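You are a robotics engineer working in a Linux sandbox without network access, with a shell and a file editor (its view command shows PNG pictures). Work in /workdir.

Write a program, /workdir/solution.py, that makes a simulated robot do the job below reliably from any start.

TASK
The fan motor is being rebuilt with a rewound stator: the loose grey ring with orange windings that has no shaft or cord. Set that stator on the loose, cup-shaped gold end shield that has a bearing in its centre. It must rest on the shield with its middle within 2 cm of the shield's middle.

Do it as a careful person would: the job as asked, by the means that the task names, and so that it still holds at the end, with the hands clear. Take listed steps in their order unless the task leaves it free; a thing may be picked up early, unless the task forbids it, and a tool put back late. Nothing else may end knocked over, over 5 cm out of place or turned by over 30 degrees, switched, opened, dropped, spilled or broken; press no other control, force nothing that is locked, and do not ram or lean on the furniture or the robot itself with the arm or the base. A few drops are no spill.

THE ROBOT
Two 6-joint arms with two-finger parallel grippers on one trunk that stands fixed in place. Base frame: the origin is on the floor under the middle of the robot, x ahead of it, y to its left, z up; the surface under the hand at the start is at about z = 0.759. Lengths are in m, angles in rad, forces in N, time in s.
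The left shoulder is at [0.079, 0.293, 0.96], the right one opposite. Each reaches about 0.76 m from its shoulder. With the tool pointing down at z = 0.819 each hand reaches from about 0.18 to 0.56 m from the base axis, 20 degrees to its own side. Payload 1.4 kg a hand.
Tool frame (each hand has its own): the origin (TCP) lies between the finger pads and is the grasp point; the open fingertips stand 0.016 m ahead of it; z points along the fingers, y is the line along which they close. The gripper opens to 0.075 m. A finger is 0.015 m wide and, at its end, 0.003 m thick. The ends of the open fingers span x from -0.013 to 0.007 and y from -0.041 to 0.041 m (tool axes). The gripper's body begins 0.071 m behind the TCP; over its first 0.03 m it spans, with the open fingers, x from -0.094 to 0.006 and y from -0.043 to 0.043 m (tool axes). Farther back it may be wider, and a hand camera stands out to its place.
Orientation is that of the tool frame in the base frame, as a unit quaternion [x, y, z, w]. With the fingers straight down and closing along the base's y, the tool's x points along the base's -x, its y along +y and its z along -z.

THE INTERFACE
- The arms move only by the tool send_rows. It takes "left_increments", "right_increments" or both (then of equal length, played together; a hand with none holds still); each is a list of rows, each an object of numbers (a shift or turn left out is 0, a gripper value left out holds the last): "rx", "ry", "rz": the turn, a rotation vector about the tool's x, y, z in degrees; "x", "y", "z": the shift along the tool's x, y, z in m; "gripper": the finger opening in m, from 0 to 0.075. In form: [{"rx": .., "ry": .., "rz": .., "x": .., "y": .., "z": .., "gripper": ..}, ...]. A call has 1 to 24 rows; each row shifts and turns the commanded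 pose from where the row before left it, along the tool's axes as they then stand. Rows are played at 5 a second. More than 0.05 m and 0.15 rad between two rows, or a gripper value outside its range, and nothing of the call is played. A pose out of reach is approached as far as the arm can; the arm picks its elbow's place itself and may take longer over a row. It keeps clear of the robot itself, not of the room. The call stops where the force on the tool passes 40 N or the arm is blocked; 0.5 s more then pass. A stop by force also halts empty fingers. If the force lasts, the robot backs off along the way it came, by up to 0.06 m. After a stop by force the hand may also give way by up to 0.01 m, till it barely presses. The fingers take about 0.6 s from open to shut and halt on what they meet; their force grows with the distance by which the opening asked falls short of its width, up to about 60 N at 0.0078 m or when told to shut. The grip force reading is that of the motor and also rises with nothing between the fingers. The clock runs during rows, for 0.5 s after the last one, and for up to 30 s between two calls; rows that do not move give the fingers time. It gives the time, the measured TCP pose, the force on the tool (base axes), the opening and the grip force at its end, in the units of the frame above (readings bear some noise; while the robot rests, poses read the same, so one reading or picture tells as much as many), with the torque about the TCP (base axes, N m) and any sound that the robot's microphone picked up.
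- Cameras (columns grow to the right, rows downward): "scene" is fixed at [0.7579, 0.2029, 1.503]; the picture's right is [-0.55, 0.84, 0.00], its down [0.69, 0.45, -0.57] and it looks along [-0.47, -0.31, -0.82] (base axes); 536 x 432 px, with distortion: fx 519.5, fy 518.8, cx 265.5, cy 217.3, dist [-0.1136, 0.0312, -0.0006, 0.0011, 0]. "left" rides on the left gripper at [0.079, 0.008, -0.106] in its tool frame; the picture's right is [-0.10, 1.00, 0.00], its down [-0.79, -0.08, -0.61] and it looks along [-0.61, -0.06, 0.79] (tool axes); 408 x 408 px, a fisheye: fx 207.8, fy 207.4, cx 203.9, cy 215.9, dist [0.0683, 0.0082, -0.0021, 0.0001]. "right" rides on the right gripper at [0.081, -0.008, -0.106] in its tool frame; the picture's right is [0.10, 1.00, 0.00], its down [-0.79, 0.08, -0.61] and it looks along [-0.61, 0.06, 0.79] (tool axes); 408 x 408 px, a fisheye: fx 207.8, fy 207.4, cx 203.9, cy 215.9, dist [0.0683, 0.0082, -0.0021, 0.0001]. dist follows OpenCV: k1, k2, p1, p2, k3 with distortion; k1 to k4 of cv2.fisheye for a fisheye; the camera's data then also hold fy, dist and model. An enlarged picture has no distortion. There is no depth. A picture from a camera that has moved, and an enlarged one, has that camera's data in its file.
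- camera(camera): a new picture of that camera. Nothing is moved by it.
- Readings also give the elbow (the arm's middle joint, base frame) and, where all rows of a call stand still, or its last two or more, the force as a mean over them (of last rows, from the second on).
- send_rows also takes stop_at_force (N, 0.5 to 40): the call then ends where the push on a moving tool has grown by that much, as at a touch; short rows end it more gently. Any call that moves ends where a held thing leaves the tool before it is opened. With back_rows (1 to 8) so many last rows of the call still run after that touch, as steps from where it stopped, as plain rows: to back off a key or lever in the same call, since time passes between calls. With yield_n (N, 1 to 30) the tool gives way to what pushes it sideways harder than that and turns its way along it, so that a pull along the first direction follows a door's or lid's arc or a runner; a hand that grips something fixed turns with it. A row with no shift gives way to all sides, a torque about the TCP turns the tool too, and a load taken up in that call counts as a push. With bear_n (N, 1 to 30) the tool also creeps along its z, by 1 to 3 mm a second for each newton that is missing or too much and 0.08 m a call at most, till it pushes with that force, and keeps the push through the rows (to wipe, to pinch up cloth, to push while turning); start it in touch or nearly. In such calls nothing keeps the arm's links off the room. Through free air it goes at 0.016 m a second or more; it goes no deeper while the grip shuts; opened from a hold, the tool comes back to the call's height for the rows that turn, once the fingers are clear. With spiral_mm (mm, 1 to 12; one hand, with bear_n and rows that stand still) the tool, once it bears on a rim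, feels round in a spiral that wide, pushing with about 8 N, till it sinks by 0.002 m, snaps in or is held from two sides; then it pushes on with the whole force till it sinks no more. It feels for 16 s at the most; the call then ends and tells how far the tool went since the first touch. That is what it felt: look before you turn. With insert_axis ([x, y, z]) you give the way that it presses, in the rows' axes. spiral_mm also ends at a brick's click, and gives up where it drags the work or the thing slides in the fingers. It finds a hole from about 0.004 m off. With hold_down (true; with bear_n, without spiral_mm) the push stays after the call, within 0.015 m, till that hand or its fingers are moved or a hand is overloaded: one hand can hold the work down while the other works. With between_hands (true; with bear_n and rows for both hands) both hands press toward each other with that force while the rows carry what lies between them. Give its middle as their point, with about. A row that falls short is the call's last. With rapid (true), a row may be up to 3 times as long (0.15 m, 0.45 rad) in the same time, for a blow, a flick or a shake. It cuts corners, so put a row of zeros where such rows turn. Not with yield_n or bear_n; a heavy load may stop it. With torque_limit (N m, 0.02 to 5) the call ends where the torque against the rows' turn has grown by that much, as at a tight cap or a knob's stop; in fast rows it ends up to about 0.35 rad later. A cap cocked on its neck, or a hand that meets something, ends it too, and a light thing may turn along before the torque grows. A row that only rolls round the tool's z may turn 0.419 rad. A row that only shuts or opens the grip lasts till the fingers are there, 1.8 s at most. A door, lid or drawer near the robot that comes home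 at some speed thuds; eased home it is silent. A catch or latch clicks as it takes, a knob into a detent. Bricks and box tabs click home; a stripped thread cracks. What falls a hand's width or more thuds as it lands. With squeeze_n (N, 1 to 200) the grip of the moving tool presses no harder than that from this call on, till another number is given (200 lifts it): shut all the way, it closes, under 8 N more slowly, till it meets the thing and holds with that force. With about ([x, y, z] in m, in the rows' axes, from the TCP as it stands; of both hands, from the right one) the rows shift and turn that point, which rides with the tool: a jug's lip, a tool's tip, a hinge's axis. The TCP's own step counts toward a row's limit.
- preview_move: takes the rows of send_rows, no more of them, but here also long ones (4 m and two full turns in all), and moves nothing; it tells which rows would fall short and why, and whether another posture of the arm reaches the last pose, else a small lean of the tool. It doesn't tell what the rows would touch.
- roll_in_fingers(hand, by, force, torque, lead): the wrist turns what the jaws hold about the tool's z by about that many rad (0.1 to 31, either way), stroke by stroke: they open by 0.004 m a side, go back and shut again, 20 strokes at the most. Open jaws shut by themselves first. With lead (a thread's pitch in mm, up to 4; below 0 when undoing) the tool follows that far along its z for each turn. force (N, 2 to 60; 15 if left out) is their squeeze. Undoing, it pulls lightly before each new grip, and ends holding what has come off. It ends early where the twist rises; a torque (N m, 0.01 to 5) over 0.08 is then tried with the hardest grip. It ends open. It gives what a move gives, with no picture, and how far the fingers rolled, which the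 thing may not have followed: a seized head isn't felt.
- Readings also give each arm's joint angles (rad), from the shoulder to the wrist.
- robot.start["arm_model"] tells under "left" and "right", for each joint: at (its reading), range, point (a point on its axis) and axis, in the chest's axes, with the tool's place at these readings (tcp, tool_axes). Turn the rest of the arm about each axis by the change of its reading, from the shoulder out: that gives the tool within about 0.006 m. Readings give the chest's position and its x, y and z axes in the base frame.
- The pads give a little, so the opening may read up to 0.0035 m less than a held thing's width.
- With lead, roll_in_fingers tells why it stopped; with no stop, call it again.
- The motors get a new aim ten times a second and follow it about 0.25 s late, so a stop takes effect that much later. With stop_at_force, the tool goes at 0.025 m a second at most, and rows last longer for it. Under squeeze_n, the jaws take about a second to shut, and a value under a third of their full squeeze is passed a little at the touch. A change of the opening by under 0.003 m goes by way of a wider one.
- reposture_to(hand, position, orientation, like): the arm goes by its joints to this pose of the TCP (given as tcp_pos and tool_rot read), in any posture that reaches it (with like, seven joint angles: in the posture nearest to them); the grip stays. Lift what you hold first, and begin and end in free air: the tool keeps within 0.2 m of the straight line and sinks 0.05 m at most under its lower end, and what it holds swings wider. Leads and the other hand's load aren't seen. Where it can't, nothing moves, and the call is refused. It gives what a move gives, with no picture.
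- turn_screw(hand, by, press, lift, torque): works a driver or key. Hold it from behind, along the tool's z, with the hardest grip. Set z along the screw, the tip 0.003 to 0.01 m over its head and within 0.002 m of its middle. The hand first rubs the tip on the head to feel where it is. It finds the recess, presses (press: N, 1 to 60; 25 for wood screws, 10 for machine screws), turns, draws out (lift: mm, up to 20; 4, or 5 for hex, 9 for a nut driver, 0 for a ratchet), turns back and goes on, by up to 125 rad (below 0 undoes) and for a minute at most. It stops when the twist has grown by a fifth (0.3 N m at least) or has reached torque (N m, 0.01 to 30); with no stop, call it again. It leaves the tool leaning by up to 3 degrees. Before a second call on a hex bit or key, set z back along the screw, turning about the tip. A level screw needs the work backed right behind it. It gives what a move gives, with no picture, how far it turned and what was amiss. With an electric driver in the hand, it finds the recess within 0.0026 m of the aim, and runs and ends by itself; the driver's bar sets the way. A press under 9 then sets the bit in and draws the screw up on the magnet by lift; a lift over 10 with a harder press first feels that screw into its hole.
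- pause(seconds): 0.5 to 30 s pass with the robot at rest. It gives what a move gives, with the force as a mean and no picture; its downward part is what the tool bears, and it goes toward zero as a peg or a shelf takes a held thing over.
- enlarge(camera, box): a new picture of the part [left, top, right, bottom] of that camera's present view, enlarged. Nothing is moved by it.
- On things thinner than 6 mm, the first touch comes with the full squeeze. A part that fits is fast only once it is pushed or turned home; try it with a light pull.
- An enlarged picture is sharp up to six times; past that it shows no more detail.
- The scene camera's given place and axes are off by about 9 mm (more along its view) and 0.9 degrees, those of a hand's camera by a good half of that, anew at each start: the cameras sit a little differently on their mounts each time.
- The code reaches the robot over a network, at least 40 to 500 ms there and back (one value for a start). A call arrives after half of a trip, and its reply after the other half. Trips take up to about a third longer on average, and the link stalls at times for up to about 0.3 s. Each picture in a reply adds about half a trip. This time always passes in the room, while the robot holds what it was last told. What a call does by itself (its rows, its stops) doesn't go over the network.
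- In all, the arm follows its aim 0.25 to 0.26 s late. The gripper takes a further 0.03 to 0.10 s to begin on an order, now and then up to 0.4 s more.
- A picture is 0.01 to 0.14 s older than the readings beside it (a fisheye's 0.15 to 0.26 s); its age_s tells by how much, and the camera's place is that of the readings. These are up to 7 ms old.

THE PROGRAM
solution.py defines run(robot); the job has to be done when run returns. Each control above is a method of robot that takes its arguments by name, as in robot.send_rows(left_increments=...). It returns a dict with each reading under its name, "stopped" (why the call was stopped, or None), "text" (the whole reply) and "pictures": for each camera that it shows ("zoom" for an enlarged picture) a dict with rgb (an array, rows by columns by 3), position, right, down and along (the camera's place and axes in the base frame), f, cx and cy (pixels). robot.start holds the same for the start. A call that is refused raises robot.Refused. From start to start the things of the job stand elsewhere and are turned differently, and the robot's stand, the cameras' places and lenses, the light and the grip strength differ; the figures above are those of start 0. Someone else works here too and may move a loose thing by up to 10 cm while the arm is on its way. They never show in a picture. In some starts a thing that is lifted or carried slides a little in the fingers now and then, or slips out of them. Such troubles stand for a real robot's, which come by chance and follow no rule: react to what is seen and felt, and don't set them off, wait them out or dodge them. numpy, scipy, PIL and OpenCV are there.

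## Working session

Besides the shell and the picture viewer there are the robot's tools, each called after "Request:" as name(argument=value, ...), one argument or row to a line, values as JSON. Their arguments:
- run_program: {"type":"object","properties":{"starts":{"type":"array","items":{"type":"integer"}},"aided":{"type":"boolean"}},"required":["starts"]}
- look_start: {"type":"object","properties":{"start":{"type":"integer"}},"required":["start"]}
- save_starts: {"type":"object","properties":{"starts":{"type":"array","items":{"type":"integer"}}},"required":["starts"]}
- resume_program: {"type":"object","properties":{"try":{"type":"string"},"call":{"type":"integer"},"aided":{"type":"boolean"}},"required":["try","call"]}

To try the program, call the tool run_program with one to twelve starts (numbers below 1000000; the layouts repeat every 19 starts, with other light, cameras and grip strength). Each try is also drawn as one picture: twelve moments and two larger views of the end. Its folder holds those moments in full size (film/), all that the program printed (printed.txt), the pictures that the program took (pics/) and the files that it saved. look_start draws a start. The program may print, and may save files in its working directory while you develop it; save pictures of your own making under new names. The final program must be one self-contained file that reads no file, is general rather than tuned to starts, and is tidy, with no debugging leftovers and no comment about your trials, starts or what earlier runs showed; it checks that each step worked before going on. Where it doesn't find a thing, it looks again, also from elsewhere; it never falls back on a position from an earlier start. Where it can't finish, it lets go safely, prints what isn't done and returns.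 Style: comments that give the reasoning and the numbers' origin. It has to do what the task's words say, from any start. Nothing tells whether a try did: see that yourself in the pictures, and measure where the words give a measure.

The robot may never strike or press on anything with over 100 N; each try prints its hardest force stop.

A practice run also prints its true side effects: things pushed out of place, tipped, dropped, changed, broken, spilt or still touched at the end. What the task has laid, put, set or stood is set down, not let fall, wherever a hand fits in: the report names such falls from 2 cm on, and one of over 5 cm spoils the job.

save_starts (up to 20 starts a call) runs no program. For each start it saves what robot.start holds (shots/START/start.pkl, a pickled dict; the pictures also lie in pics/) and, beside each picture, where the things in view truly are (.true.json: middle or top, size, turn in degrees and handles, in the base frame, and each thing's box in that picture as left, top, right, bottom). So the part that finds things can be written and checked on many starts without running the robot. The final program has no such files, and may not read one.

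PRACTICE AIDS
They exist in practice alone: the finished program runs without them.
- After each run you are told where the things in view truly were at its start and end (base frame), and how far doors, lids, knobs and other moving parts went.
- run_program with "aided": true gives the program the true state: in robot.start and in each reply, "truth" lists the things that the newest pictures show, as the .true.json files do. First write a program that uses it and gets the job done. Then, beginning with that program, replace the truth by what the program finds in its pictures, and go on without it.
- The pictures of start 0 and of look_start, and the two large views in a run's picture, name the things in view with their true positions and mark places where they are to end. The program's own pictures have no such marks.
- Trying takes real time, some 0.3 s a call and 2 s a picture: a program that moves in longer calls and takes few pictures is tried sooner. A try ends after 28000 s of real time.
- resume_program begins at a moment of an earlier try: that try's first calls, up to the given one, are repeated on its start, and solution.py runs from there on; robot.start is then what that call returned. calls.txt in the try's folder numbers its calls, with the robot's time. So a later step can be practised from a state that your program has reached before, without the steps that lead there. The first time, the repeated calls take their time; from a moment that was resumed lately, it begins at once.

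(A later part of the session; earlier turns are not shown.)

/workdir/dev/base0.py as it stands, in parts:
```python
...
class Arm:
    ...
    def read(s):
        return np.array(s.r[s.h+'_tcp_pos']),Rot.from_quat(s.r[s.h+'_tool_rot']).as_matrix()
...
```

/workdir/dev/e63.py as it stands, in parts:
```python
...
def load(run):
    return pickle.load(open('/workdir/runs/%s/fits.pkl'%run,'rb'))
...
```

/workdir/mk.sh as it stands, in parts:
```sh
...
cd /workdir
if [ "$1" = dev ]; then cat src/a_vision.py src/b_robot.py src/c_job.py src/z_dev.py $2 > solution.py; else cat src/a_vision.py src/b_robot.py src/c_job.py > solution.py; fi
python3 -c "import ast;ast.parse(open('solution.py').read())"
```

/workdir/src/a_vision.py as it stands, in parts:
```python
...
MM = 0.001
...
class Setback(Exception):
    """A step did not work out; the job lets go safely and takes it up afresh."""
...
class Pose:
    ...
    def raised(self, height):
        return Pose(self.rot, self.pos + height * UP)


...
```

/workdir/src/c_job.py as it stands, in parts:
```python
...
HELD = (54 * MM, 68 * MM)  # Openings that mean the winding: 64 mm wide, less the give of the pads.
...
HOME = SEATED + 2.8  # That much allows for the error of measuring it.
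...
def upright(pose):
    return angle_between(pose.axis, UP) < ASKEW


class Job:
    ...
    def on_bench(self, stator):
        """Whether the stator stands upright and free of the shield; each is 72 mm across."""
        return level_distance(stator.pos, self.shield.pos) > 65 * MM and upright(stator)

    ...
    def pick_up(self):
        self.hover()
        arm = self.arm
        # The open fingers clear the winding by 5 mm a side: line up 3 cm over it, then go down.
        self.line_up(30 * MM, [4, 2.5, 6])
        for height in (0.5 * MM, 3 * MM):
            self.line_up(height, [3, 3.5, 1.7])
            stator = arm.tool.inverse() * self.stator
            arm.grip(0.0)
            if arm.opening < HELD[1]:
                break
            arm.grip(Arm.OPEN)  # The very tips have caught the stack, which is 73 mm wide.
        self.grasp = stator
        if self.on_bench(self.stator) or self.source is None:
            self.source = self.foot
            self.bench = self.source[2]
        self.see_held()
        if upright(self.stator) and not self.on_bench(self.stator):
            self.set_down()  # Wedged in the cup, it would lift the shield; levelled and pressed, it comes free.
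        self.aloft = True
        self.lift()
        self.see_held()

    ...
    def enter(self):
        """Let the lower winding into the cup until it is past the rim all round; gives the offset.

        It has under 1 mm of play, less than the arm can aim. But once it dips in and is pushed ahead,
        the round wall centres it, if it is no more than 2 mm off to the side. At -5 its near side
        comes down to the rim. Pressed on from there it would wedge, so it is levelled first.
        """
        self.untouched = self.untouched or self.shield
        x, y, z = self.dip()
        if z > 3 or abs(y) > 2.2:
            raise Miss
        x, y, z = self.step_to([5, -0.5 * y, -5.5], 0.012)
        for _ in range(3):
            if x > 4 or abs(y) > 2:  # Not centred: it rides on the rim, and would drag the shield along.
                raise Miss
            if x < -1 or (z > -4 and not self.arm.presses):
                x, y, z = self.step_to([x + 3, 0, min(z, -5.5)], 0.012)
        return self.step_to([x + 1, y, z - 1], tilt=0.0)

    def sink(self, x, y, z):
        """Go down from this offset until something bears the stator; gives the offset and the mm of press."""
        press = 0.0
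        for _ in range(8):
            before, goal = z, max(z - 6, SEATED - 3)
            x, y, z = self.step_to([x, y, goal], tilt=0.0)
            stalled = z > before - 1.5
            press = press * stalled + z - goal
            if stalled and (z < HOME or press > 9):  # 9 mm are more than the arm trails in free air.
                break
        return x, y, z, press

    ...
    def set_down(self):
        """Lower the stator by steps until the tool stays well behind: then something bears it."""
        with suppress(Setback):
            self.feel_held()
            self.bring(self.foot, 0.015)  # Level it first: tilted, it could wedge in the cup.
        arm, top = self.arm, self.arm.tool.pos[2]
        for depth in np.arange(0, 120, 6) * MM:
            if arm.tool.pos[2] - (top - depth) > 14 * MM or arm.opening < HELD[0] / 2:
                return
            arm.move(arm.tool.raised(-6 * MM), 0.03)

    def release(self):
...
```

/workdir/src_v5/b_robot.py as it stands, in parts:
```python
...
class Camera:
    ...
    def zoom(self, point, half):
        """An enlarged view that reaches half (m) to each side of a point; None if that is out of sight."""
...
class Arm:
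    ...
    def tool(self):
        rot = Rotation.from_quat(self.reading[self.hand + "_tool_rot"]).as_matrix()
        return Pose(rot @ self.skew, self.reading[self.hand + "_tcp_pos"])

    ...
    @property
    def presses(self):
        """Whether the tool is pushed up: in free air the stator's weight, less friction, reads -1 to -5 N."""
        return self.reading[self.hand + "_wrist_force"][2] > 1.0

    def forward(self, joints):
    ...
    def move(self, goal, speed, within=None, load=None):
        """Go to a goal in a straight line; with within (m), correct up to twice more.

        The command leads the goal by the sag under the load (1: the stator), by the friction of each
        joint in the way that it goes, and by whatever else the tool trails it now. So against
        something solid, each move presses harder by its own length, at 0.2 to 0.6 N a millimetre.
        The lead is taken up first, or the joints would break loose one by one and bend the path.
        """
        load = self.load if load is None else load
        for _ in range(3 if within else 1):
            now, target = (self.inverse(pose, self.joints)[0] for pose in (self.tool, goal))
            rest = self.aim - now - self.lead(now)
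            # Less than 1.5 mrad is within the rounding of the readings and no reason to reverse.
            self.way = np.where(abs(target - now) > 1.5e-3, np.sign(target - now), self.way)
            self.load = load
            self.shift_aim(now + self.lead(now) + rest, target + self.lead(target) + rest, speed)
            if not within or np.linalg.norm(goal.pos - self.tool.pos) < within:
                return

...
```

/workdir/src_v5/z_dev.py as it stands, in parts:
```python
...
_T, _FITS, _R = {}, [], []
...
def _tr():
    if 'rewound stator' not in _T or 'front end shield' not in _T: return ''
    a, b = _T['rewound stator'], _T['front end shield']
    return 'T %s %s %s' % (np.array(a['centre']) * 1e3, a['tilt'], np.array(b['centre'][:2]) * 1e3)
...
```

Request:
run_program(
  starts=[1293,1294,1297,1298,1302,1305,1306,1309],
  aided=true,
)

```text
start 1293: the program ran to its end; ended at 170 s after 130 calls; force stops 0; side effects: none; picture: runs/041_start1293/film.png
truly, at the start (base frame, m): rewound stator middle [0.268, -0.387, 0.782], turned 124.0 degrees; front end shield middle [0.309, -0.171, 0.771], turned -149.0 degrees; steel-bushed yoke clamp middle [0.632, -0.504, 0.763], turned -40.0 degrees; worn bearing middle [0.627, -0.058, 0.763], turned -90.0 degrees; left front guard clip middle [0.648, 0.042, 0.838], turned to 90.0 degrees (shut 0.0, open 90.0); cross-head screwdriver middle [0.705, -0.422, 0.771], turned 43.0 degrees; meter switch middle [0.516, -0.76, 0.782], turned to 0.0 degrees (shut 0.0, open 90.0)
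truly, at the end (base frame, m): rewound stator middle [0.304, -0.168, 0.79], turned -167.0 degrees; front end shield middle [0.303, -0.169, 0.771], turned -150.0 degrees; long self-tapping screw middle [0.529, -0.24, 0.763], turned -154.0 degrees; motor screw middle [0.569, -0.253, 0.763], turned 93.0 degrees; plain yoke clamp middle [0.568, -0.271, 0.763], turned 22.0 degrees; left front guard clip middle [0.648, 0.042, 0.838], turned to 90.0 degrees (shut 0.0, open 90.0); motor cover middle [0.714, -0.014, 0.865], turned -3.0 degrees
truly, parts that move: left front guard clip turns from 0 (shut) to 90 (open) degrees: 90 at the start, 90 to 90 on the way, 90 at the end; meter switch turns from 0 (shut) to 90 (open) degrees: 0 at the start, 0 to 0 on the way, 0 at the end; right front guard clip turns from 0 (shut) to 90 (open) degrees: 90 at the start, 90 to 90 on the way, 90 at the end
choose_posture right lean 20 yaw -25
TEST released T [ 313. -168.  800.] 10 [ 310. -170.]
Setback: FAKE wedge.
TEST released T [ 313. -168.  800.] 10 [ 310. -170.]
choose_posture right lean 24 yaw 29
TEST lift from T [ 312. -167.  800.] 11 [ 310. -169.] shield z 0.791
enter True
TEST released T [ 304. -168.  790.] 0 [ 303. -169.]
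Done: the stator rests in the end shield, 1 mm off its middle.

start 1294: the program ran to its end; ended at 163 s after 152 calls; force stops 0; side effects: none; picture: runs/041_start1294/film.png
truly, at the start (base frame, m): rewound stator middle [0.625, -0.107, 0.782], turned 2.0 degrees; front end shield middle [0.359, 0.123, 0.771], turned -68.0 degrees; left front guard clip middle [0.499, 0.488, 0.838], turned to 90.0 degrees (shut 0.0, open 90.0); worn bearing middle [0.555, 0.402, 0.763], turned -45.0 degrees; plain yoke clamp middle [0.664, 0.211, 0.763], turned 67.0 degrees
truly, at the end (base frame, m): rewound stator middle [0.366, 0.133, 0.79], turned 35.0 degrees; front end shield middle [0.365, 0.132, 0.771], turned -70.0 degrees; long self-tapping screw middle [0.615, 0.204, 0.763], turned -109.0 degrees; motor screw middle [0.652, 0.224, 0.763], turned 138.0 degrees; plain yoke clamp middle [0.664, 0.211, 0.763], turned 67.0 degrees; worn bearing middle [0.555, 0.402, 0.763], turned -45.0 degrees; left front guard clip middle [0.499, 0.488, 0.838], turned to 90.0 degrees (shut 0.0, open 90.0); motor cover middle [0.585, 0.495, 0.865], turned 42.0 degrees
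truly, parts that move: left front guard clip turns from 0 (shut) to 90 (open) degrees: 90 at the start, 90 to 90 on the way, 90 at the end; meter switch turns from 0 (shut) to 90 (open) degrees: 0 at the start, 0 to 0 on the way, 0 at the end; right front guard clip turns from 0 (shut) to 90 (open) degrees: 90 at the start, 90 to 90 on the way, 90 at the end
choose_posture right lean 48 yaw 19
TEST released T [363. 131. 790.] 0 [364. 130.]
Setback: FAKE wedge.
TEST released T [363. 131. 790.] 0 [364. 130.]
choose_posture right lean 40 yaw 55
choose_posture right lean 40 yaw 54
TEST lift from T [367. 136. 790.] 0 [367. 135.] shield z 0.771
enter True
TEST released T [366. 133. 790.] 0 [365. 132.]
Done: the stator rests in the end shield, 0 mm off its middle.

start 1297: the program ran to its end; ended at 151 s after 141 calls; force stops 0; side effects: none; picture: runs/041_start1297/film.png
truly, at the start (base frame, m): rewound stator middle [0.272, -0.358, 0.782], turned 74.0 degrees; front end shield middle [0.282, -0.109, 0.771], turned -175.0 degrees; plain yoke clamp middle [0.568, -0.271, 0.763], turned 22.0 degrees; motor screw middle [0.569, -0.253, 0.763], turned 93.0 degrees; left front guard clip middle [0.648, 0.042, 0.838], turned to 90.0 degrees (shut 0.0, open 90.0); worn bearing middle [0.627, -0.058, 0.763], turned -90.0 degrees; steel-bushed yoke clamp middle [0.632, -0.504, 0.763], turned -40.0 degrees; lead ends middle [0.664, -0.418, 0.761], turned -90.0 degrees; cross-head screwdriver middle [0.705, -0.422, 0.771], turned 43.0 degrees
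truly, at the end (base frame, m): rewound stator middle [0.287, -0.105, 0.79], turned 146.0 degrees; front end shield middle [0.287, -0.105, 0.771], turned -172.0 degrees; long self-tapping screw middle [0.529, -0.241, 0.763], turned -154.0 degrees; motor screw middle [0.569, -0.253, 0.763], turned 93.0 degrees; plain yoke clamp middle [0.568, -0.271, 0.763], turned 22.0 degrees; worn bearing middle [0.627, -0.058, 0.763], turned -90.0 degrees; motor cover middle [0.714, -0.014, 0.865], turned -3.0 degrees
truly, parts that move: left front guard clip turns from 0 (shut) to 90 (open) degrees: 90 at the start, 90 to 90 on the way, 90 at the end
choose_posture right lean 20 yaw -27
choose_posture right lean 20 yaw -17
TEST released T [ 283. -106.  790.] 0 [ 283. -107.]
Setback: FAKE wedge.
TEST released T [ 283. -106.  790.] 0 [ 283. -107.]
choose_posture right lean 24 yaw 36
choose_posture right lean 24 yaw 43
TEST lift from T [ 284. -106.  790.] 0 [ 283. -107.] shield z 0.771
enter True
TEST released T [ 287. -105.  790.] 0 [ 287. -105.]
Done: the stator rests in the end shield, 1 mm off its middle.

start 1298: the program ran to its end; ended at 317 s after 286 calls; force stops 3, the hardest at 46 N; side effects: none; picture: runs/041_start1298/film.png
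truly, at the start (base frame, m): rewound stator middle [0.374, -0.421, 0.782], turned -112.0 degrees; front end shield middle [0.27, -0.202, 0.771], turned 132.0 degrees; left front guard clip middle [0.648, 0.042, 0.838], turned to 90.0 degrees (shut 0.0, open 90.0); plain yoke clamp middle [0.568, -0.271, 0.763], turned 22.0 degrees; motor screw middle [0.569, -0.253, 0.763], turned 93.0 degrees
truly, at the end (base frame, m): rewound stator middle [0.277, -0.19, 0.79], turned -76.0 degrees; front end shield middle [0.276, -0.19, 0.771], turned 120.0 degrees; long self-tapping screw middle [0.529, -0.24, 0.763], turned -154.0 degrees; motor screw middle [0.569, -0.253, 0.763], turned 93.0 degrees; plain yoke clamp middle [0.568, -0.271, 0.763], turned 22.0 degrees; worn bearing middle [0.627, -0.058, 0.763], turned -90.0 degrees; left front guard clip middle [0.648, 0.042, 0.838], turned to 90.0 degrees (shut 0.0, open 90.0)
truly, parts that move: left front guard clip turns from 0 (shut) to 90 (open) degrees: 90 at the start, 90 to 90 on the way, 90 at the end; meter switch turns from 0 (shut) to 90 (open) degrees: 0 at the start, 0 to 0 on the way, 0 at the end; rotor shaft turns from 0 (shut) to 360 (open) degrees: 0 at the start, 0 to 0 on the way, 0 at the end
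choose_posture right lean 20 yaw -24
choose_posture right lean 20 yaw -21
TEST released T [ 273. -201.  790.] 0 [ 272. -201.]
Setback: FAKE wedge.
TEST released T [ 273. -201.  790.] 0 [ 272. -201.]
choose_posture right lean 24 yaw 21
choose_posture right lean 24 yaw 24
Setback: the right arm did not get through (out of reach).
TEST released T [ 272. -201.  790.] 0 [ 272. -201.]
choose_posture right lean 28 yaw 51
choose_posture right lean 28 yaw 55
Setback: the right arm did not get through (stopped in row 2 (right hand): the force on the tool passed its limit at 46 N (the readings are from after the stop); the commanded pose is now the measured one).
TEST released T [ 271. -200.  790.] 0 [ 271. -201.]
choose_posture right lean 32 yaw 56
Setback: the right arm did not get through (stopped in row 2 (right hand): the force on the tool passed its limit at 46 N (the readings are from after the stop); the commanded pose is now the measured one).
TEST released T [ 271. -199.  790.] 0 [ 272. -200.]
choose_posture right lean 36 yaw 56
Setback: the right arm did not get through (stopped in row 2 (right hand): the force on the tool passed its limit at 44 N (the readings are from after the stop); the commanded pose is now the measured one).
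TEST released T [ 271. -198.  790.] 0 [ 272. -198.]
choose_posture right lean 40 yaw 57
TEST lift from T [ 284. -184.  790.] 0 [ 284. -185.] shield z 0.771
enter True
TEST released T [ 277. -190.  790.] 0 [ 276. -190.]
Done: the stator rests in the end shield, 2 mm off its middle.

start 1302: the program ran to its end; ended at 168 s after 145 calls; force stops 0; side effects: none; picture: runs/041_start1302/film.png
truly, at the start (base frame, m): rewound stator middle [0.525, -0.15, 0.782], turned -46.0 degrees; front end shield middle [0.457, -0.005, 0.771], turned -10.0 degrees; plain yoke clamp middle [0.699, 0.175, 0.763], turned 67.0 degrees; worn bearing middle [0.59, 0.367, 0.763], turned -45.0 degrees; left front guard clip middle [0.534, 0.453, 0.838], turned to 90.0 degrees (shut 0.0, open 90.0)
truly, at the end (base frame, m): rewound stator middle [0.465, -0.001, 0.79], turned -29.0 degrees; front end shield middle [0.464, -0.001, 0.771], turned -14.0 degrees; plain yoke clamp middle [0.699, 0.175, 0.763], turned 67.0 degrees; worn bearing middle [0.59, 0.367, 0.763], turned -45.0 degrees
truly, parts that move: left front guard clip turns from 0 (shut) to 90 (open) degrees: 90 at the start, 90 to 90 on the way, 90 at the end
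choose_posture right lean 28 yaw 19
choose_posture right lean 28 yaw 18
TEST released T [459.  -4. 790.] 0 [459.  -4.]
Setback: FAKE wedge.
TEST released T [459.  -4. 790.] 0 [459.  -4.]
choose_posture right lean 32 yaw 39
choose_posture right lean 32 yaw 37
TEST lift from T [460.  -4. 790.] 0 [459.  -4.] shield z 0.771
enter True
TEST released T [465.  -1. 790.] 0 [464.  -1.]
Done: the stator rests in the end shield, 1 mm off its middle.

start 1305: the program ran to its end; ended at 165 s after 139 calls; force stops 0; side effects: none; picture: runs/041_start1305/film.png
truly, at the start (base frame, m): rewound stator middle [0.456, -0.07, 0.782], turned -48.0 degrees; front end shield middle [0.414, 0.11, 0.771], turned -16.0 degrees; worn bearing middle [0.52, 0.367, 0.763], turned -45.0 degrees; plain yoke clamp middle [0.629, 0.175, 0.763], turned 67.0 degrees; left front guard clip middle [0.464, 0.453, 0.838], turned to 90.0 degrees (shut 0.0, open 90.0); motor cover middle [0.55, 0.46, 0.865], turned 42.0 degrees
truly, at the end (base frame, m): rewound stator middle [0.42, 0.107, 0.79], turned -36.0 degrees; front end shield middle [0.421, 0.106, 0.771], turned -20.0 degrees; long self-tapping screw middle [0.58, 0.169, 0.763], turned -109.0 degrees; motor screw middle [0.617, 0.188, 0.763], turned 138.0 degrees; plain yoke clamp middle [0.629, 0.175, 0.763], turned 67.0 degrees; worn bearing middle [0.52, 0.367, 0.763], turned -45.0 degrees; motor cover middle [0.55, 0.46, 0.865], turned 42.0 degrees; motor screw middle [0.645, 0.393, 0.763], turned 148.0 degrees; right front guard clip middle [0.659, 0.407, 0.815], turned to 90.0 degrees (shut 0.0, open 90.0); motor screw middle [0.664, 0.388, 0.763], turned -22.0 degrees; motor cowl middle [0.597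, 0.464, 0.815], turned -50.0 degrees; green motor lead middle [0.792, 0.221, 0.768]; rear end shield middle [0.769, 0.328, 0.797], turned -46.0 degrees; cross-head screwdriver middle [0.832, 0.164, 0.771], turned 88.0 degrees; wound stator middle [0.791, 0.305, 0.797], turned -46.0 degrees; rotor shaft middle [0.794, 0.303, 0.797], turned to 0.0 degrees (shut 0.0, open 360.0)
truly, parts that move: left front guard clip turns from 0 (shut) to 90 (open) degrees: 90 at the start, 90 to 90 on the way, 90 at the end; right front guard clip turns from 0 (shut) to 90 (open) degrees: 90 at the start, 90 to 90 on the way, 90 at the end; rotor shaft turns from 0 (shut) to 360 (open) degrees: 0 at the start, 0 to 0 on the way, 0 at the end
choose_posture left lean 40 yaw -42
choose_posture left lean 32 yaw -44
TEST released T [416. 108. 790.] 0 [416. 108.]
Setback: FAKE wedge.
TEST released T [416. 108. 790.] 0 [416. 108.]
choose_posture left lean 20 yaw -29
choose_posture left lean 20 yaw -30
TEST lift from T [416. 108. 790.] 0 [416. 108.] shield z 0.771
enter True
TEST released T [420. 107. 790.] 0 [421. 106.]
Done: the stator rests in the end shield, 2 mm off its middle.

start 1306: the program ran to its end; ended at 202 s after 156 calls; force stops 0; side effects: none; picture: runs/041_start1306/film.png
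truly, at the start (base frame, m): rewound stator middle [0.575, -0.176, 0.782], turned -75.0 degrees; front end shield middle [0.401, 0.084, 0.771], turned 141.0 degrees; long self-tapping screw middle [0.58, 0.169, 0.763], turned -109.0 degrees
truly, at the end (base frame, m): rewound stator middle [0.393, 0.075, 0.79], turned -38.0 degrees; front end shield middle [0.393, 0.074, 0.771], turned 139.0 degrees; long self-tapping screw middle [0.58, 0.169, 0.763], turned -109.0 degrees; motor screw middle [0.617, 0.188, 0.763], turned 138.0 degrees; plain yoke clamp middle [0.629, 0.175, 0.763], turned 67.0 degrees; worn bearing middle [0.52, 0.367, 0.763], turned -45.0 degrees; left front guard clip middle [0.464, 0.453, 0.838], turned to 90.0 degrees (shut 0.0, open 90.0); motor cover middle [0.55, 0.46, 0.865], turned 42.0 degrees
truly, parts that move: left front guard clip turns from 0 (shut) to 90 (open) degrees: 90 at the start, 90 to 90 on the way, 90 at the end; meter switch turns from 0 (shut) to 90 (open) degrees: 0 at the start, 0 to 0 on the way, 0 at the end; rotor shaft turns from 0 (shut) to 360 (open) degrees: 0 at the start, 0 to 0 on the way, 0 at the end; right front guard clip turns from 0 (shut) to 90 (open) degrees: 90 at the start, 90 to 90 on the way, 90 at the end
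choose_posture right lean 40 yaw 12
TEST released T [405.  90. 800.] 9 [403.  87.]
Setback: FAKE wedge.
TEST released T [405.  90. 800.] 9 [403.  87.]
choose_posture right lean 36 yaw 50
choose_posture right lean 36 yaw 50
TEST lift from T [402.  85. 793.] 4 [402.  85.] shield z 0.771
enter True
TEST released T [393.  75. 790.] 0 [393.  74.]
Done: the stator rests in the end shield, 2 mm off its middle.

start 1309: the program ran to its end; ended at 131 s after 127 calls; force stops 0; side effects: none; picture: runs/041_start1309/film.png
truly, at the start (base frame, m): rewound stator middle [0.619, -0.123, 0.782], turned 120.0 degrees; front end shield middle [0.359, 0.016, 0.771], turned 76.0 degrees; motor screw middle [0.617, 0.188, 0.763], turned 138.0 degrees; plain yoke clamp middle [0.629, 0.175, 0.763], turned 67.0 degrees; worn bearing middle [0.52, 0.367, 0.763], turned -45.0 degrees; left front guard clip middle [0.464, 0.453, 0.838], turned to 90.0 degrees (shut 0.0, open 90.0); motor cover middle [0.55, 0.46, 0.865], turned 42.0 degrees
truly, at the end (base frame, m): rewound stator middle [0.362, 0.021, 0.79], turned 149.0 degrees; front end shield middle [0.362, 0.021, 0.771], turned 74.0 degrees; motor screw middle [0.617, 0.188, 0.763], turned 138.0 degrees; plain yoke clamp middle [0.629, 0.175, 0.763], turned 67.0 degrees; left front guard clip middle [0.464, 0.453, 0.838], turned to 90.0 degrees (shut 0.0, open 90.0); worn bearing middle [0.52, 0.367, 0.763], turned -45.0 degrees
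truly, parts that move: left front guard clip turns from 0 (shut) to 90 (open) degrees: 90 at the start, 90 to 90 on the way, 90 at the end; meter switch turns from 0 (shut) to 90 (open) degrees: 0 at the start, 0 to 0 on the way, 0 at the end
choose_posture right lean 44 yaw 17
TEST released T [360.  18. 790.] 0 [359.  18.]
Setback: FAKE wedge.
TEST released T [360.  18. 790.] 0 [359.  18.]
choose_posture right lean 20 yaw 47
TEST lift from T [359.  19. 790.] 0 [359.  18.] shield z 0.771
enter True
TEST released T [362.  21. 790.] 0 [362.  21.]
Done: the stator rests in the end shield, 1 mm off its middle.
```

```bash
cd /workdir/dev; cat > mv.py <<'E'
import pickle,sys,numpy as np
np.set_printoptions(precision=1,suppress=True,linewidth=200)
M=pickle.load(open('/workdir/runs/%s/moves.pkl'%sys.argv[1],'rb'))
for i,m in enumerate(M):
    if sys.argv[2] in m['ctx']: print(i,m['ctx'][:4],'tool',m['tool0']*1e3,'->',m['tool1']*1e3,'goal',None if m['goal'] is None else m['goal']*1e3,'F',m['F1'],'load',m['load'],'q',np.round(m['q1'],2).tolist())
E
python3 mv.py 041_start1298 set_down | cut -c1-230 | head -40; grep -n "STOPPED\|TEXT\|choose" ../runs/041_start1298/log.txt | cut -c1-260; echo; python3 mv.py 041_start1293 set_down | cut -c1-230; grep -A8 "choose_posture right lean 24" ../runs/041_start1293/log.txt | cut -c1-160
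```

```text
22 ['move', 'bring', 'set_down', 'g'] tool [ 269.6 -202.   814.7] -> [ 269.5 -202.   815. ] goal [ 269.4 -201.8  814.7] F [2.3, 0.7, -0.9] load 0.0 q [0.44, -0.12, 2.67, 0.18, 1.58, 0.02]
23 ['move', 'set_down', 'g', 'pick_up'] tool [ 269.5 -202.   815. ] -> [ 269.7 -202.2  814.5] goal [ 269.5 -202.   809. ] F [-4.6, -3.3, 11.9] load 0.0 q [0.44, -0.12, 2.67, 0.18, 1.58, 0.02]
24 ['move', 'set_down', 'g', 'pick_up'] tool [ 269.7 -202.2  814.5] -> [ 269.7 -201.7  813.9] goal [ 269.7 -202.2  808.5] F [-8.3, -3.2, 22.2] load 0.0 q [0.44, -0.12, 2.67, 0.17, 1.59, 0.02]
34 ['move', 'bring', 'set_down', 'g'] tool [ 269.  -205.1  814.6] -> [ 268.2 -204.4  814.9] goal [ 268.2 -205.   814.6] F [2.1, -1.3, 1.1] load 0.0 q [0.34, -0.14, 2.7, 0.18, 1.31, -0.56]
35 ['move', 'set_down', 'g', 'pick_up'] tool [ 268.2 -204.4  814.9] -> [ 268.6 -204.1  814.2] goal [ 268.2 -204.4  808.9] F [-5.6, -4.5, 12.5] load 0.0 q [0.34, -0.14, 2.7, 0.18, 1.31, -0.56]
36 ['move', 'set_down', 'g', 'pick_up'] tool [ 268.6 -204.1  814.2] -> [ 268.5 -204.   811.9] goal [ 268.6 -204.1  808.2] F [-8.7, -4.9, 22.3] load 0.0 q [0.34, -0.13, 2.7, 0.17, 1.3, -0.56]
37 ['move', 'set_down', 'g', 'pick_up'] tool [ 268.5 -204.   811.9] -> [ 268.7 -203.5  810.3] goal [ 268.5 -204.   805.9] F [-9.8, -7.1, 30.4] load 0.0 q [0.34, -0.12, 2.7, 0.16, 1.3, -0.56]
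45 ['move', 'bring', 'set_down', 'g'] tool [ 267.2 -205.8  812.5] -> [ 266.5 -205.5  813.4] goal [ 266.2 -205.7  812.4] F [4.1, -0.2, 0.0] load 0.0 q [0.3, -0.18, 2.76, 0.12, 1.25, -0.6]
46 ['move', 'set_down', 'g', 'pick_up'] tool [ 266.5 -205.5  813.4] -> [ 267.2 -204.5  812.5] goal [ 266.5 -205.5  807.4] F [-5.0, -3.1, 14.1] load 0.0 q [0.3, -0.18, 2.76, 0.1, 1.24, -0.6]
47 ['move', 'set_down', 'g', 'pick_up'] tool [ 267.2 -204.5  812.5] -> [ 266.8 -204.8  810.5] goal [ 267.2 -204.5  806.5] F [-6.2, -6.3, 22.9] load 0.0 q [0.29, -0.17, 2.76, 0.09, 1.23, -0.6]
48 ['move', 'set_down', 'g', 'pick_up'] tool [ 266.8 -204.8  810.5] -> [ 266.5 -204.9  809.3] goal [ 266.8 -204.8  804.5] F [-12.2, -11.1, 36.4] load 0.0 q [0.29, -0.16, 2.77, 0.09, 1.23, -0.6]
55 ['move', 'bring', 'set_down', 'g'] tool [ 268.1 -204.4  812.4] -> [ 267.3 -204.   812.9] goal [ 267.1 -204.2  812.4] F [4.5, -1.1, -0.5] load 0.0 q [0.26, -0.2, 2.81, 0.04, 1.18, -0.62]
56 ['move', 'set_down', 'g', 'pick_up'] tool [ 267.3 -204.   812.9] -> [ 268.1 -202.8  812.5] goal [ 267.3 -204.   806.9] F [-3.7, -4.3, 13.1] load 0.0 q [0.26, -0.2, 2.81, 0.03, 1.18, -0.62]
57 ['move', 'set_down', 'g', 'pick_up'] tool [ 268.1 -202.8  812.5] -> [ 267.1 -203.3  809.5] goal [ 268.1 -202.8  806.5] F [-6.9, -7.5, 23.1] load 0.0 q [0.26, -0.18, 2.81, 0.02, 1.17, -0.62]
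64 ['move', 'bring', 'set_down', 'g'] tool [ 268.  -203.3  811.5] -> [ 267.5 -202.5  812. ] goal [ 267.2 -203.1  811.5] F [3.8, -0.7, -1.2] load 0.0 q [0.22, -0.22, 2.86, -0.04, 1.11, -0.64]
65 ['move', 'set_down', 'g', 'pick_up'] tool [ 267.5 -202.5  812. ] -> [ 268.6 -201.6  811.5] goal [ 267.5 -202.5  806. ] F [-4.9, -4.9, 14.5] load 0.0 q [0.22, -0.21, 2.86, -0.06, 1.11, -0.64]
66 ['move', 'set_down', 'g', 'pick_up'] tool [ 268.6 -201.6  811.5] -> [ 275.2 -195.3  810.3] goal [ 268.6 -201.6  805.5] F [-0.8, -6.3, 11.7] load 0.0 q [0.22, -0.17, 2.87, -0.14, 1.08, -0.63]
67 ['move', 'set_down', 'g', 'pick_up'] tool [ 275.2 -195.3  810.3] -> [ 280.5 -190.   809.6] goal [ 275.2 -195.3  804.3] F [-2.6, -4.4, 15.7] load 0.0 q [0.22, -0.13, 2.88, -0.21, 1.05, -0.62]
3:choose_posture right lean 20 yaw -24
6:choose_posture right lean 20 yaw -21
38:choose_posture right lean 24 yaw 21
41:choose_posture right lean 24 yaw 24
48:TEXT ["right hand out of reach, approached as far as the arm can: row 2 (row 2: the arm would meet the robot's body; short by 0.004 m and 0.0 rad)"]
52:choose_posture right lean 28 yaw 51
55:choose_posture right lean 28 yaw 55
62:STOPPED stopped in row 2 (right hand): the force on the tool passed its limit at 46 N (the readings are from after the stop); the commanded pose is now the measured one
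66:choose_posture right lean 32 yaw 56
73:STOPPED stopped in row 2 (right hand): the force on the tool passed its limit at 46 N (the readings are from after the stop); the commanded pose is now the measured one
77:choose_posture right lean 36 yaw 56
84:STOPPED stopped in row 2 (right hand): the force on the tool passed its limit at 44 N (the readings are from after the stop); the commanded pose is now the measured one
88:choose_posture right lean 40 yaw 57

22 ['move', 'bring', 'set_down', 'g'] tool [ 314.  -159.9  828.7] -> [ 309.7 -163.   832.2] goal [ 306.2 -164.4  828.7] F [2.7, 2.0, 2.7] load 0.0 q [0.5, -0.01, 2.5, 0.17, 1.57, -0.0]
23 ['move', 'set_down', 'g', 'pick_up'] tool [ 309.7 -163.   832.2] -> [ 311.7 -161.3  830. ] goal [ 309.7 -163.   826.2] F [-3.3, -0.9, 8.0] load 0.0 q [0.5, -0.01, 2.51, 0.14, 1.57, -0.0]
24 ['move', 'set_down', 'g', 'pick_up'] tool [ 311.7 -161.3  830. ] -> [ 311.7 -160.6  829.1] goal [ 311.7 -161.3  824. ] F [-3.0, -0.8, 13.2] load 0.0 q [0.5, -0.0, 2.52, 0.13, 1.57, -0.0]
25 ['move', 'set_down', 'g', 'pick_up'] tool [ 311.7 -160.6  829.1] -> [ 312.4 -160.9  828.4] goal [ 311.7 -160.6  823.1] F [-6.2, -2.1, 19.4] load 0.0 q [0.5, -0.0, 2.52, 0.12, 1.57, -0.0]
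choose_posture right lean 24 yaw 29
calibrate [  83.9   -7.8 -106.1] score 0.89
   #19 locate stator 0.66 at [ 314.4 -161.6  802.2] moved [-6.4 -5.4 20.2] tilt 10 cpu 0.9 t 92 T [ 313. -168.  800.] 10 [ 310. -170.]
   #20 track stator 0.72 at [ 313.2 -160.1  801.9] moved [-1.1  1.5 -0.3] tilt 10 cpu 0.1 t 98 T [ 313. -168.  800.] 10 [ 310. -170.]
   #21 track stator 0.72 at [ 313.5 -160.1  801.8] moved [ 0.3 -0.1 -0.2] tilt 10 cpu 0.1 t 102 T [ 313. -168.  800.] 10 [ 310. -170.]
   #22 track stator 0.71 at [ 313.6 -160.1  801.5] moved [ 0.2 -0.1 -0.2] tilt 10 cpu 0.1 t 105 T [ 313. -168.  800.] 10 [ 310. -170.]
see_held off [0.3 0.1 0.7] turned 0.1 opening 63.0
set_down [ 317.8 -158.1  778.7]
TEST lift from T [ 312. -167.  800.] 11 [ 310. -169.] shield z 0.791
```

```bash
cd /workdir/dev; cat > e72.py <<'E'
import pickle,glob,numpy as np,collections
np.set_printoptions(precision=1,suppress=True,linewidth=200)
G=collections.defaultdict(list); free=[]
for f in sorted(glob.glob('/workdir/runs/02[3-9]*/moves.pkl')+glob.glob('/workdir/runs/0[34]*/moves.pkl')):
    for m in pickle.load(open(f,'rb')):
        k=next((c for c in m['ctx'] if c in('set_down','sink','lower','dip','enter','slide_back','lift','carry','line_up','hover','release','find')),'?')
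        G[k].append((m['F1'][2],np.linalg.norm(m['F1']),f.split('/')[-2],m['q1'][2]))
        if k in('dip','set_down') and m['goal'] is not None and m['goal'][2]<m['tool0'][2]-.003 and m['tool0'][2]-m['tool1'][2]>.004: free.append(m['F1'][2])
for k,v in G.items():
    z=np.array([x[0] for x in v]); print(k,len(v),'Fz pct 1/50/95/99/max',np.percentile(z,[1,50,95,99,100]),'|F| max %.0f'%max(x[1] for x in v),[(x[2],round(x[0]),round(x[3],1)) for x in sorted(v,reverse=True)[:3]])
print('moving down freely',len(free),np.percentile(free,[1,50,95,99,100]))
E
python3 e72.py
```

```text
hover 363 Fz pct 1/50/95/99/max [-2.7 -0.3  1.8  2.6  3.2] |F| max 14 [('032_start1108', 3, np.float64(2.4)), ('041_start1305', 3, np.float64(1.7)), ('025_start153', 3, np.float64(2.3))]
line_up 724 Fz pct 1/50/95/99/max [-3.3  1.6  2.8  3.6  4.2] |F| max 13 [('041_start1298', 4, np.float64(2.7)), ('023_start136', 4, np.float64(2.0)), ('040_start1289', 4, np.float64(2.2))]
lift 349 Fz pct 1/50/95/99/max [-8.2 -6.1 -4.2 -2.1  2. ] |F| max 16 [('025_start155', 2, np.float64(1.9)), ('039_start1272', -1, np.float64(1.6)), ('024_start142', -2, np.float64(2.6))]
carry 435 Fz pct 1/50/95/99/max [-6.2 -3.6 -2.  -0.7  0.6] |F| max 15 [('025_start155', 1, np.float64(2.1)), ('025_start155', 0, np.float64(1.4)), ('040_start1274', 0, np.float64(2.3))]
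dip 650 Fz pct 1/50/95/99/max [-6.4 -3.1 -0.2  0.7  1.4] |F| max 14 [('032_start1115', 1, np.float64(2.1)), ('032_start1110', 1, np.float64(1.8)), ('033_start1125', 1, np.float64(2.3))]
enter 359 Fz pct 1/50/95/99/max [-6.3 -3.4  0.6  4.5  7.7] |F| max 14 [('041_start1293', 8, np.float64(2.2)), ('041_start1298', 6, np.float64(2.4)), ('041_start1306', 6, np.float64(1.5))]
lower 168 Fz pct 1/50/95/99/max [-6.8 -0.9  3.5  5.2  6.1] |F| max 12 [('028_start185', 6, np.float64(0.9)), ('023_start149', 6, np.float64(2.6)), ('024_start138', 5, np.float64(2.5))]
release 711 Fz pct 1/50/95/99/max [-4.2 -2.   1.6  3.  24. ] |F| max 25 [('041_start1298', 24, np.float64(2.7)), ('041_start1298', 6, np.float64(2.9)), ('041_start1298', 5, np.float64(2.7))]
set_down 585 Fz pct 1/50/95/99/max [-5.2  0.1 11.9 22.2 36.4] |F| max 40 [('041_start1298', 36, np.float64(2.8)), ('025_start156', 31, np.float64(2.7)), ('041_start1298', 30, np.float64(2.7))]
sink 270 Fz pct 1/50/95/99/max [-4.2 -0.9  2.9 11.4 22.1] |F| max 26 [('033_start1122', 22, np.float64(2.7)), ('033_start1122', 17, np.float64(2.7)), ('033_start1122', 14, np.float64(2.7))]
? 19 Fz pct 1/50/95/99/max [-6.4 -4.1 -1.8  1.9  2.8] |F| max 9 [('034_start1156', 3, np.float64(2.4)), ('034_start1147', -2, np.float64(2.0)), ('034_start1142', -2, np.float64(1.4))]
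find 137 Fz pct 1/50/95/99/max [-4.5 -0.9  2.6  3.9  4.1] |F| max 10 [('034_start1149', 4, np.float64(1.7)), ('034_start1149', 4, np.float64(1.7)), ('034_start1149', 4, np.float64(1.7))]
slide_back 6 Fz pct 1/50/95/99/max [-5.6 -4.7 -3.2 -3.  -3. ] |F| max 11 [('034_start1142', -3, np.float64(1.6)), ('034_start1147', -4, np.float64(2.2)), ('039_start1249', -4, np.float64(1.7))]
moving down freely 471 [-4.1 -1.5  0.2  1.7  8.3]
```

```bash
cd /workdir; python3 - <<'E'
def sub(f,a,b):
    s=open(f).read(); assert s.count(a)==1,(f,a,s.count(a)); open(f,'w').write(s.replace(a,b))
B,C='src/b_robot.py','src/c_job.py'
sub(C,'''        if upright(self.stator) and not self.on_bench(self.stator):
            self.set_down()  # Wedged in the cup, it would lift the shield; levelled and pressed, it comes free.
''','')
sub(B,'''    def presses(self):
        """Whether the tool is pushed up: in free air the stator's weight, less friction, reads -1 to -5 N."""
        return self.reading[self.hand + "_wrist_force"][2] > 1.0
''','''    def push(self):
        """The upward force on the tool, in N."""
        return self.reading[self.hand + "_wrist_force"][2]
''')
sub(B,'''        something solid, each move presses harder by its own length, at 0.2 to 0.6 N a millimetre.
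        The lead is taken up first, or the joints would break loose one by one and bend the path.
''','''        something solid, each move presses harder by its own length: by 0.2 N a millimetre at full
        stretch and by 2 N near the shoulder.
        The lead is taken up first, or the joints would break loose one by one and bend the path.
''')
sub(C,'''ASKEW = ''','''# Upward forces (N) that free air does not give, friction included: with the stator held, and at all.
TOUCH, FIRM = 1.0, 5.0
ASKEW = ''')
sub(C,"(z > -4 and not self.arm.presses)","(z > -4 and self.arm.push < TOUCH)")
sub(C,'''            if stalled and (z < HOME or press > 9):  # 9 mm are more than the arm trails in free air.
''','''            # 9 mm are more than the arm trails in free air.
            if stalled and (z < HOME or press > 9 or self.arm.push > FIRM):
''')
sub(C,'''        """Lower the stator by steps until the tool stays well behind: then something bears it."""''','''        """Lower the stator by steps until the tool is pushed up or stays well behind: then something bears it."""''')
sub(C,'''        for depth in np.arange(0, 120, 6) * MM:
            if arm.tool.pos[2] - (top - depth) > 14 * MM or arm.opening < HELD[0] / 2:
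                return
            arm.move(arm.tool.raised(-6 * MM), 0.03)
''','''        for depth in np.arange(0, 120, 5) * MM:
            if arm.push > FIRM or arm.tool.pos[2] - (top - depth) > 14 * MM or arm.opening < HELD[0] / 2:
                return
            arm.move(arm.tool.raised(-5 * MM), 0.03)
''')
E
cat > src/x_slid.py <<'E'

# faked slides: one on the way, one at a step of the entry
_step = Job.step_to
def _slid(self, *a, **k):
    r = _step(self, *a, **k)
    if not _T.get('faked') and r[2] < np.random.default_rng(int(self.scene.lens['rgb'].sum())).choice([20, 20, 3, -3]):
        _T['faked'] = 1
        print('TEST slid at', r); raise Setback('FAKE slide')
    return r
Job.step_to = _slid
_reach = Job.reach_shield
def _r(self):
    if not _T.get('early'): _T['early'] = 1; raise Setback('FAKE slide after lifting')
    _reach(self)
Job.reach_shield = _r
_rel = Job.release
def _release(self):
    self.arm.camera.zoom(self.foot if self.grasp else self.stator.pos, .07); a = _tr(); f = self.arm.push
    _rel(self); self.arm.camera.zoom(self.stator.pos, .07); print('TEST released at', a[:22], 'push', f, '->', _tr())
Job.release = _release
E
./mk.sh dev src/x_slid.py
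```

```text
(no output)
```

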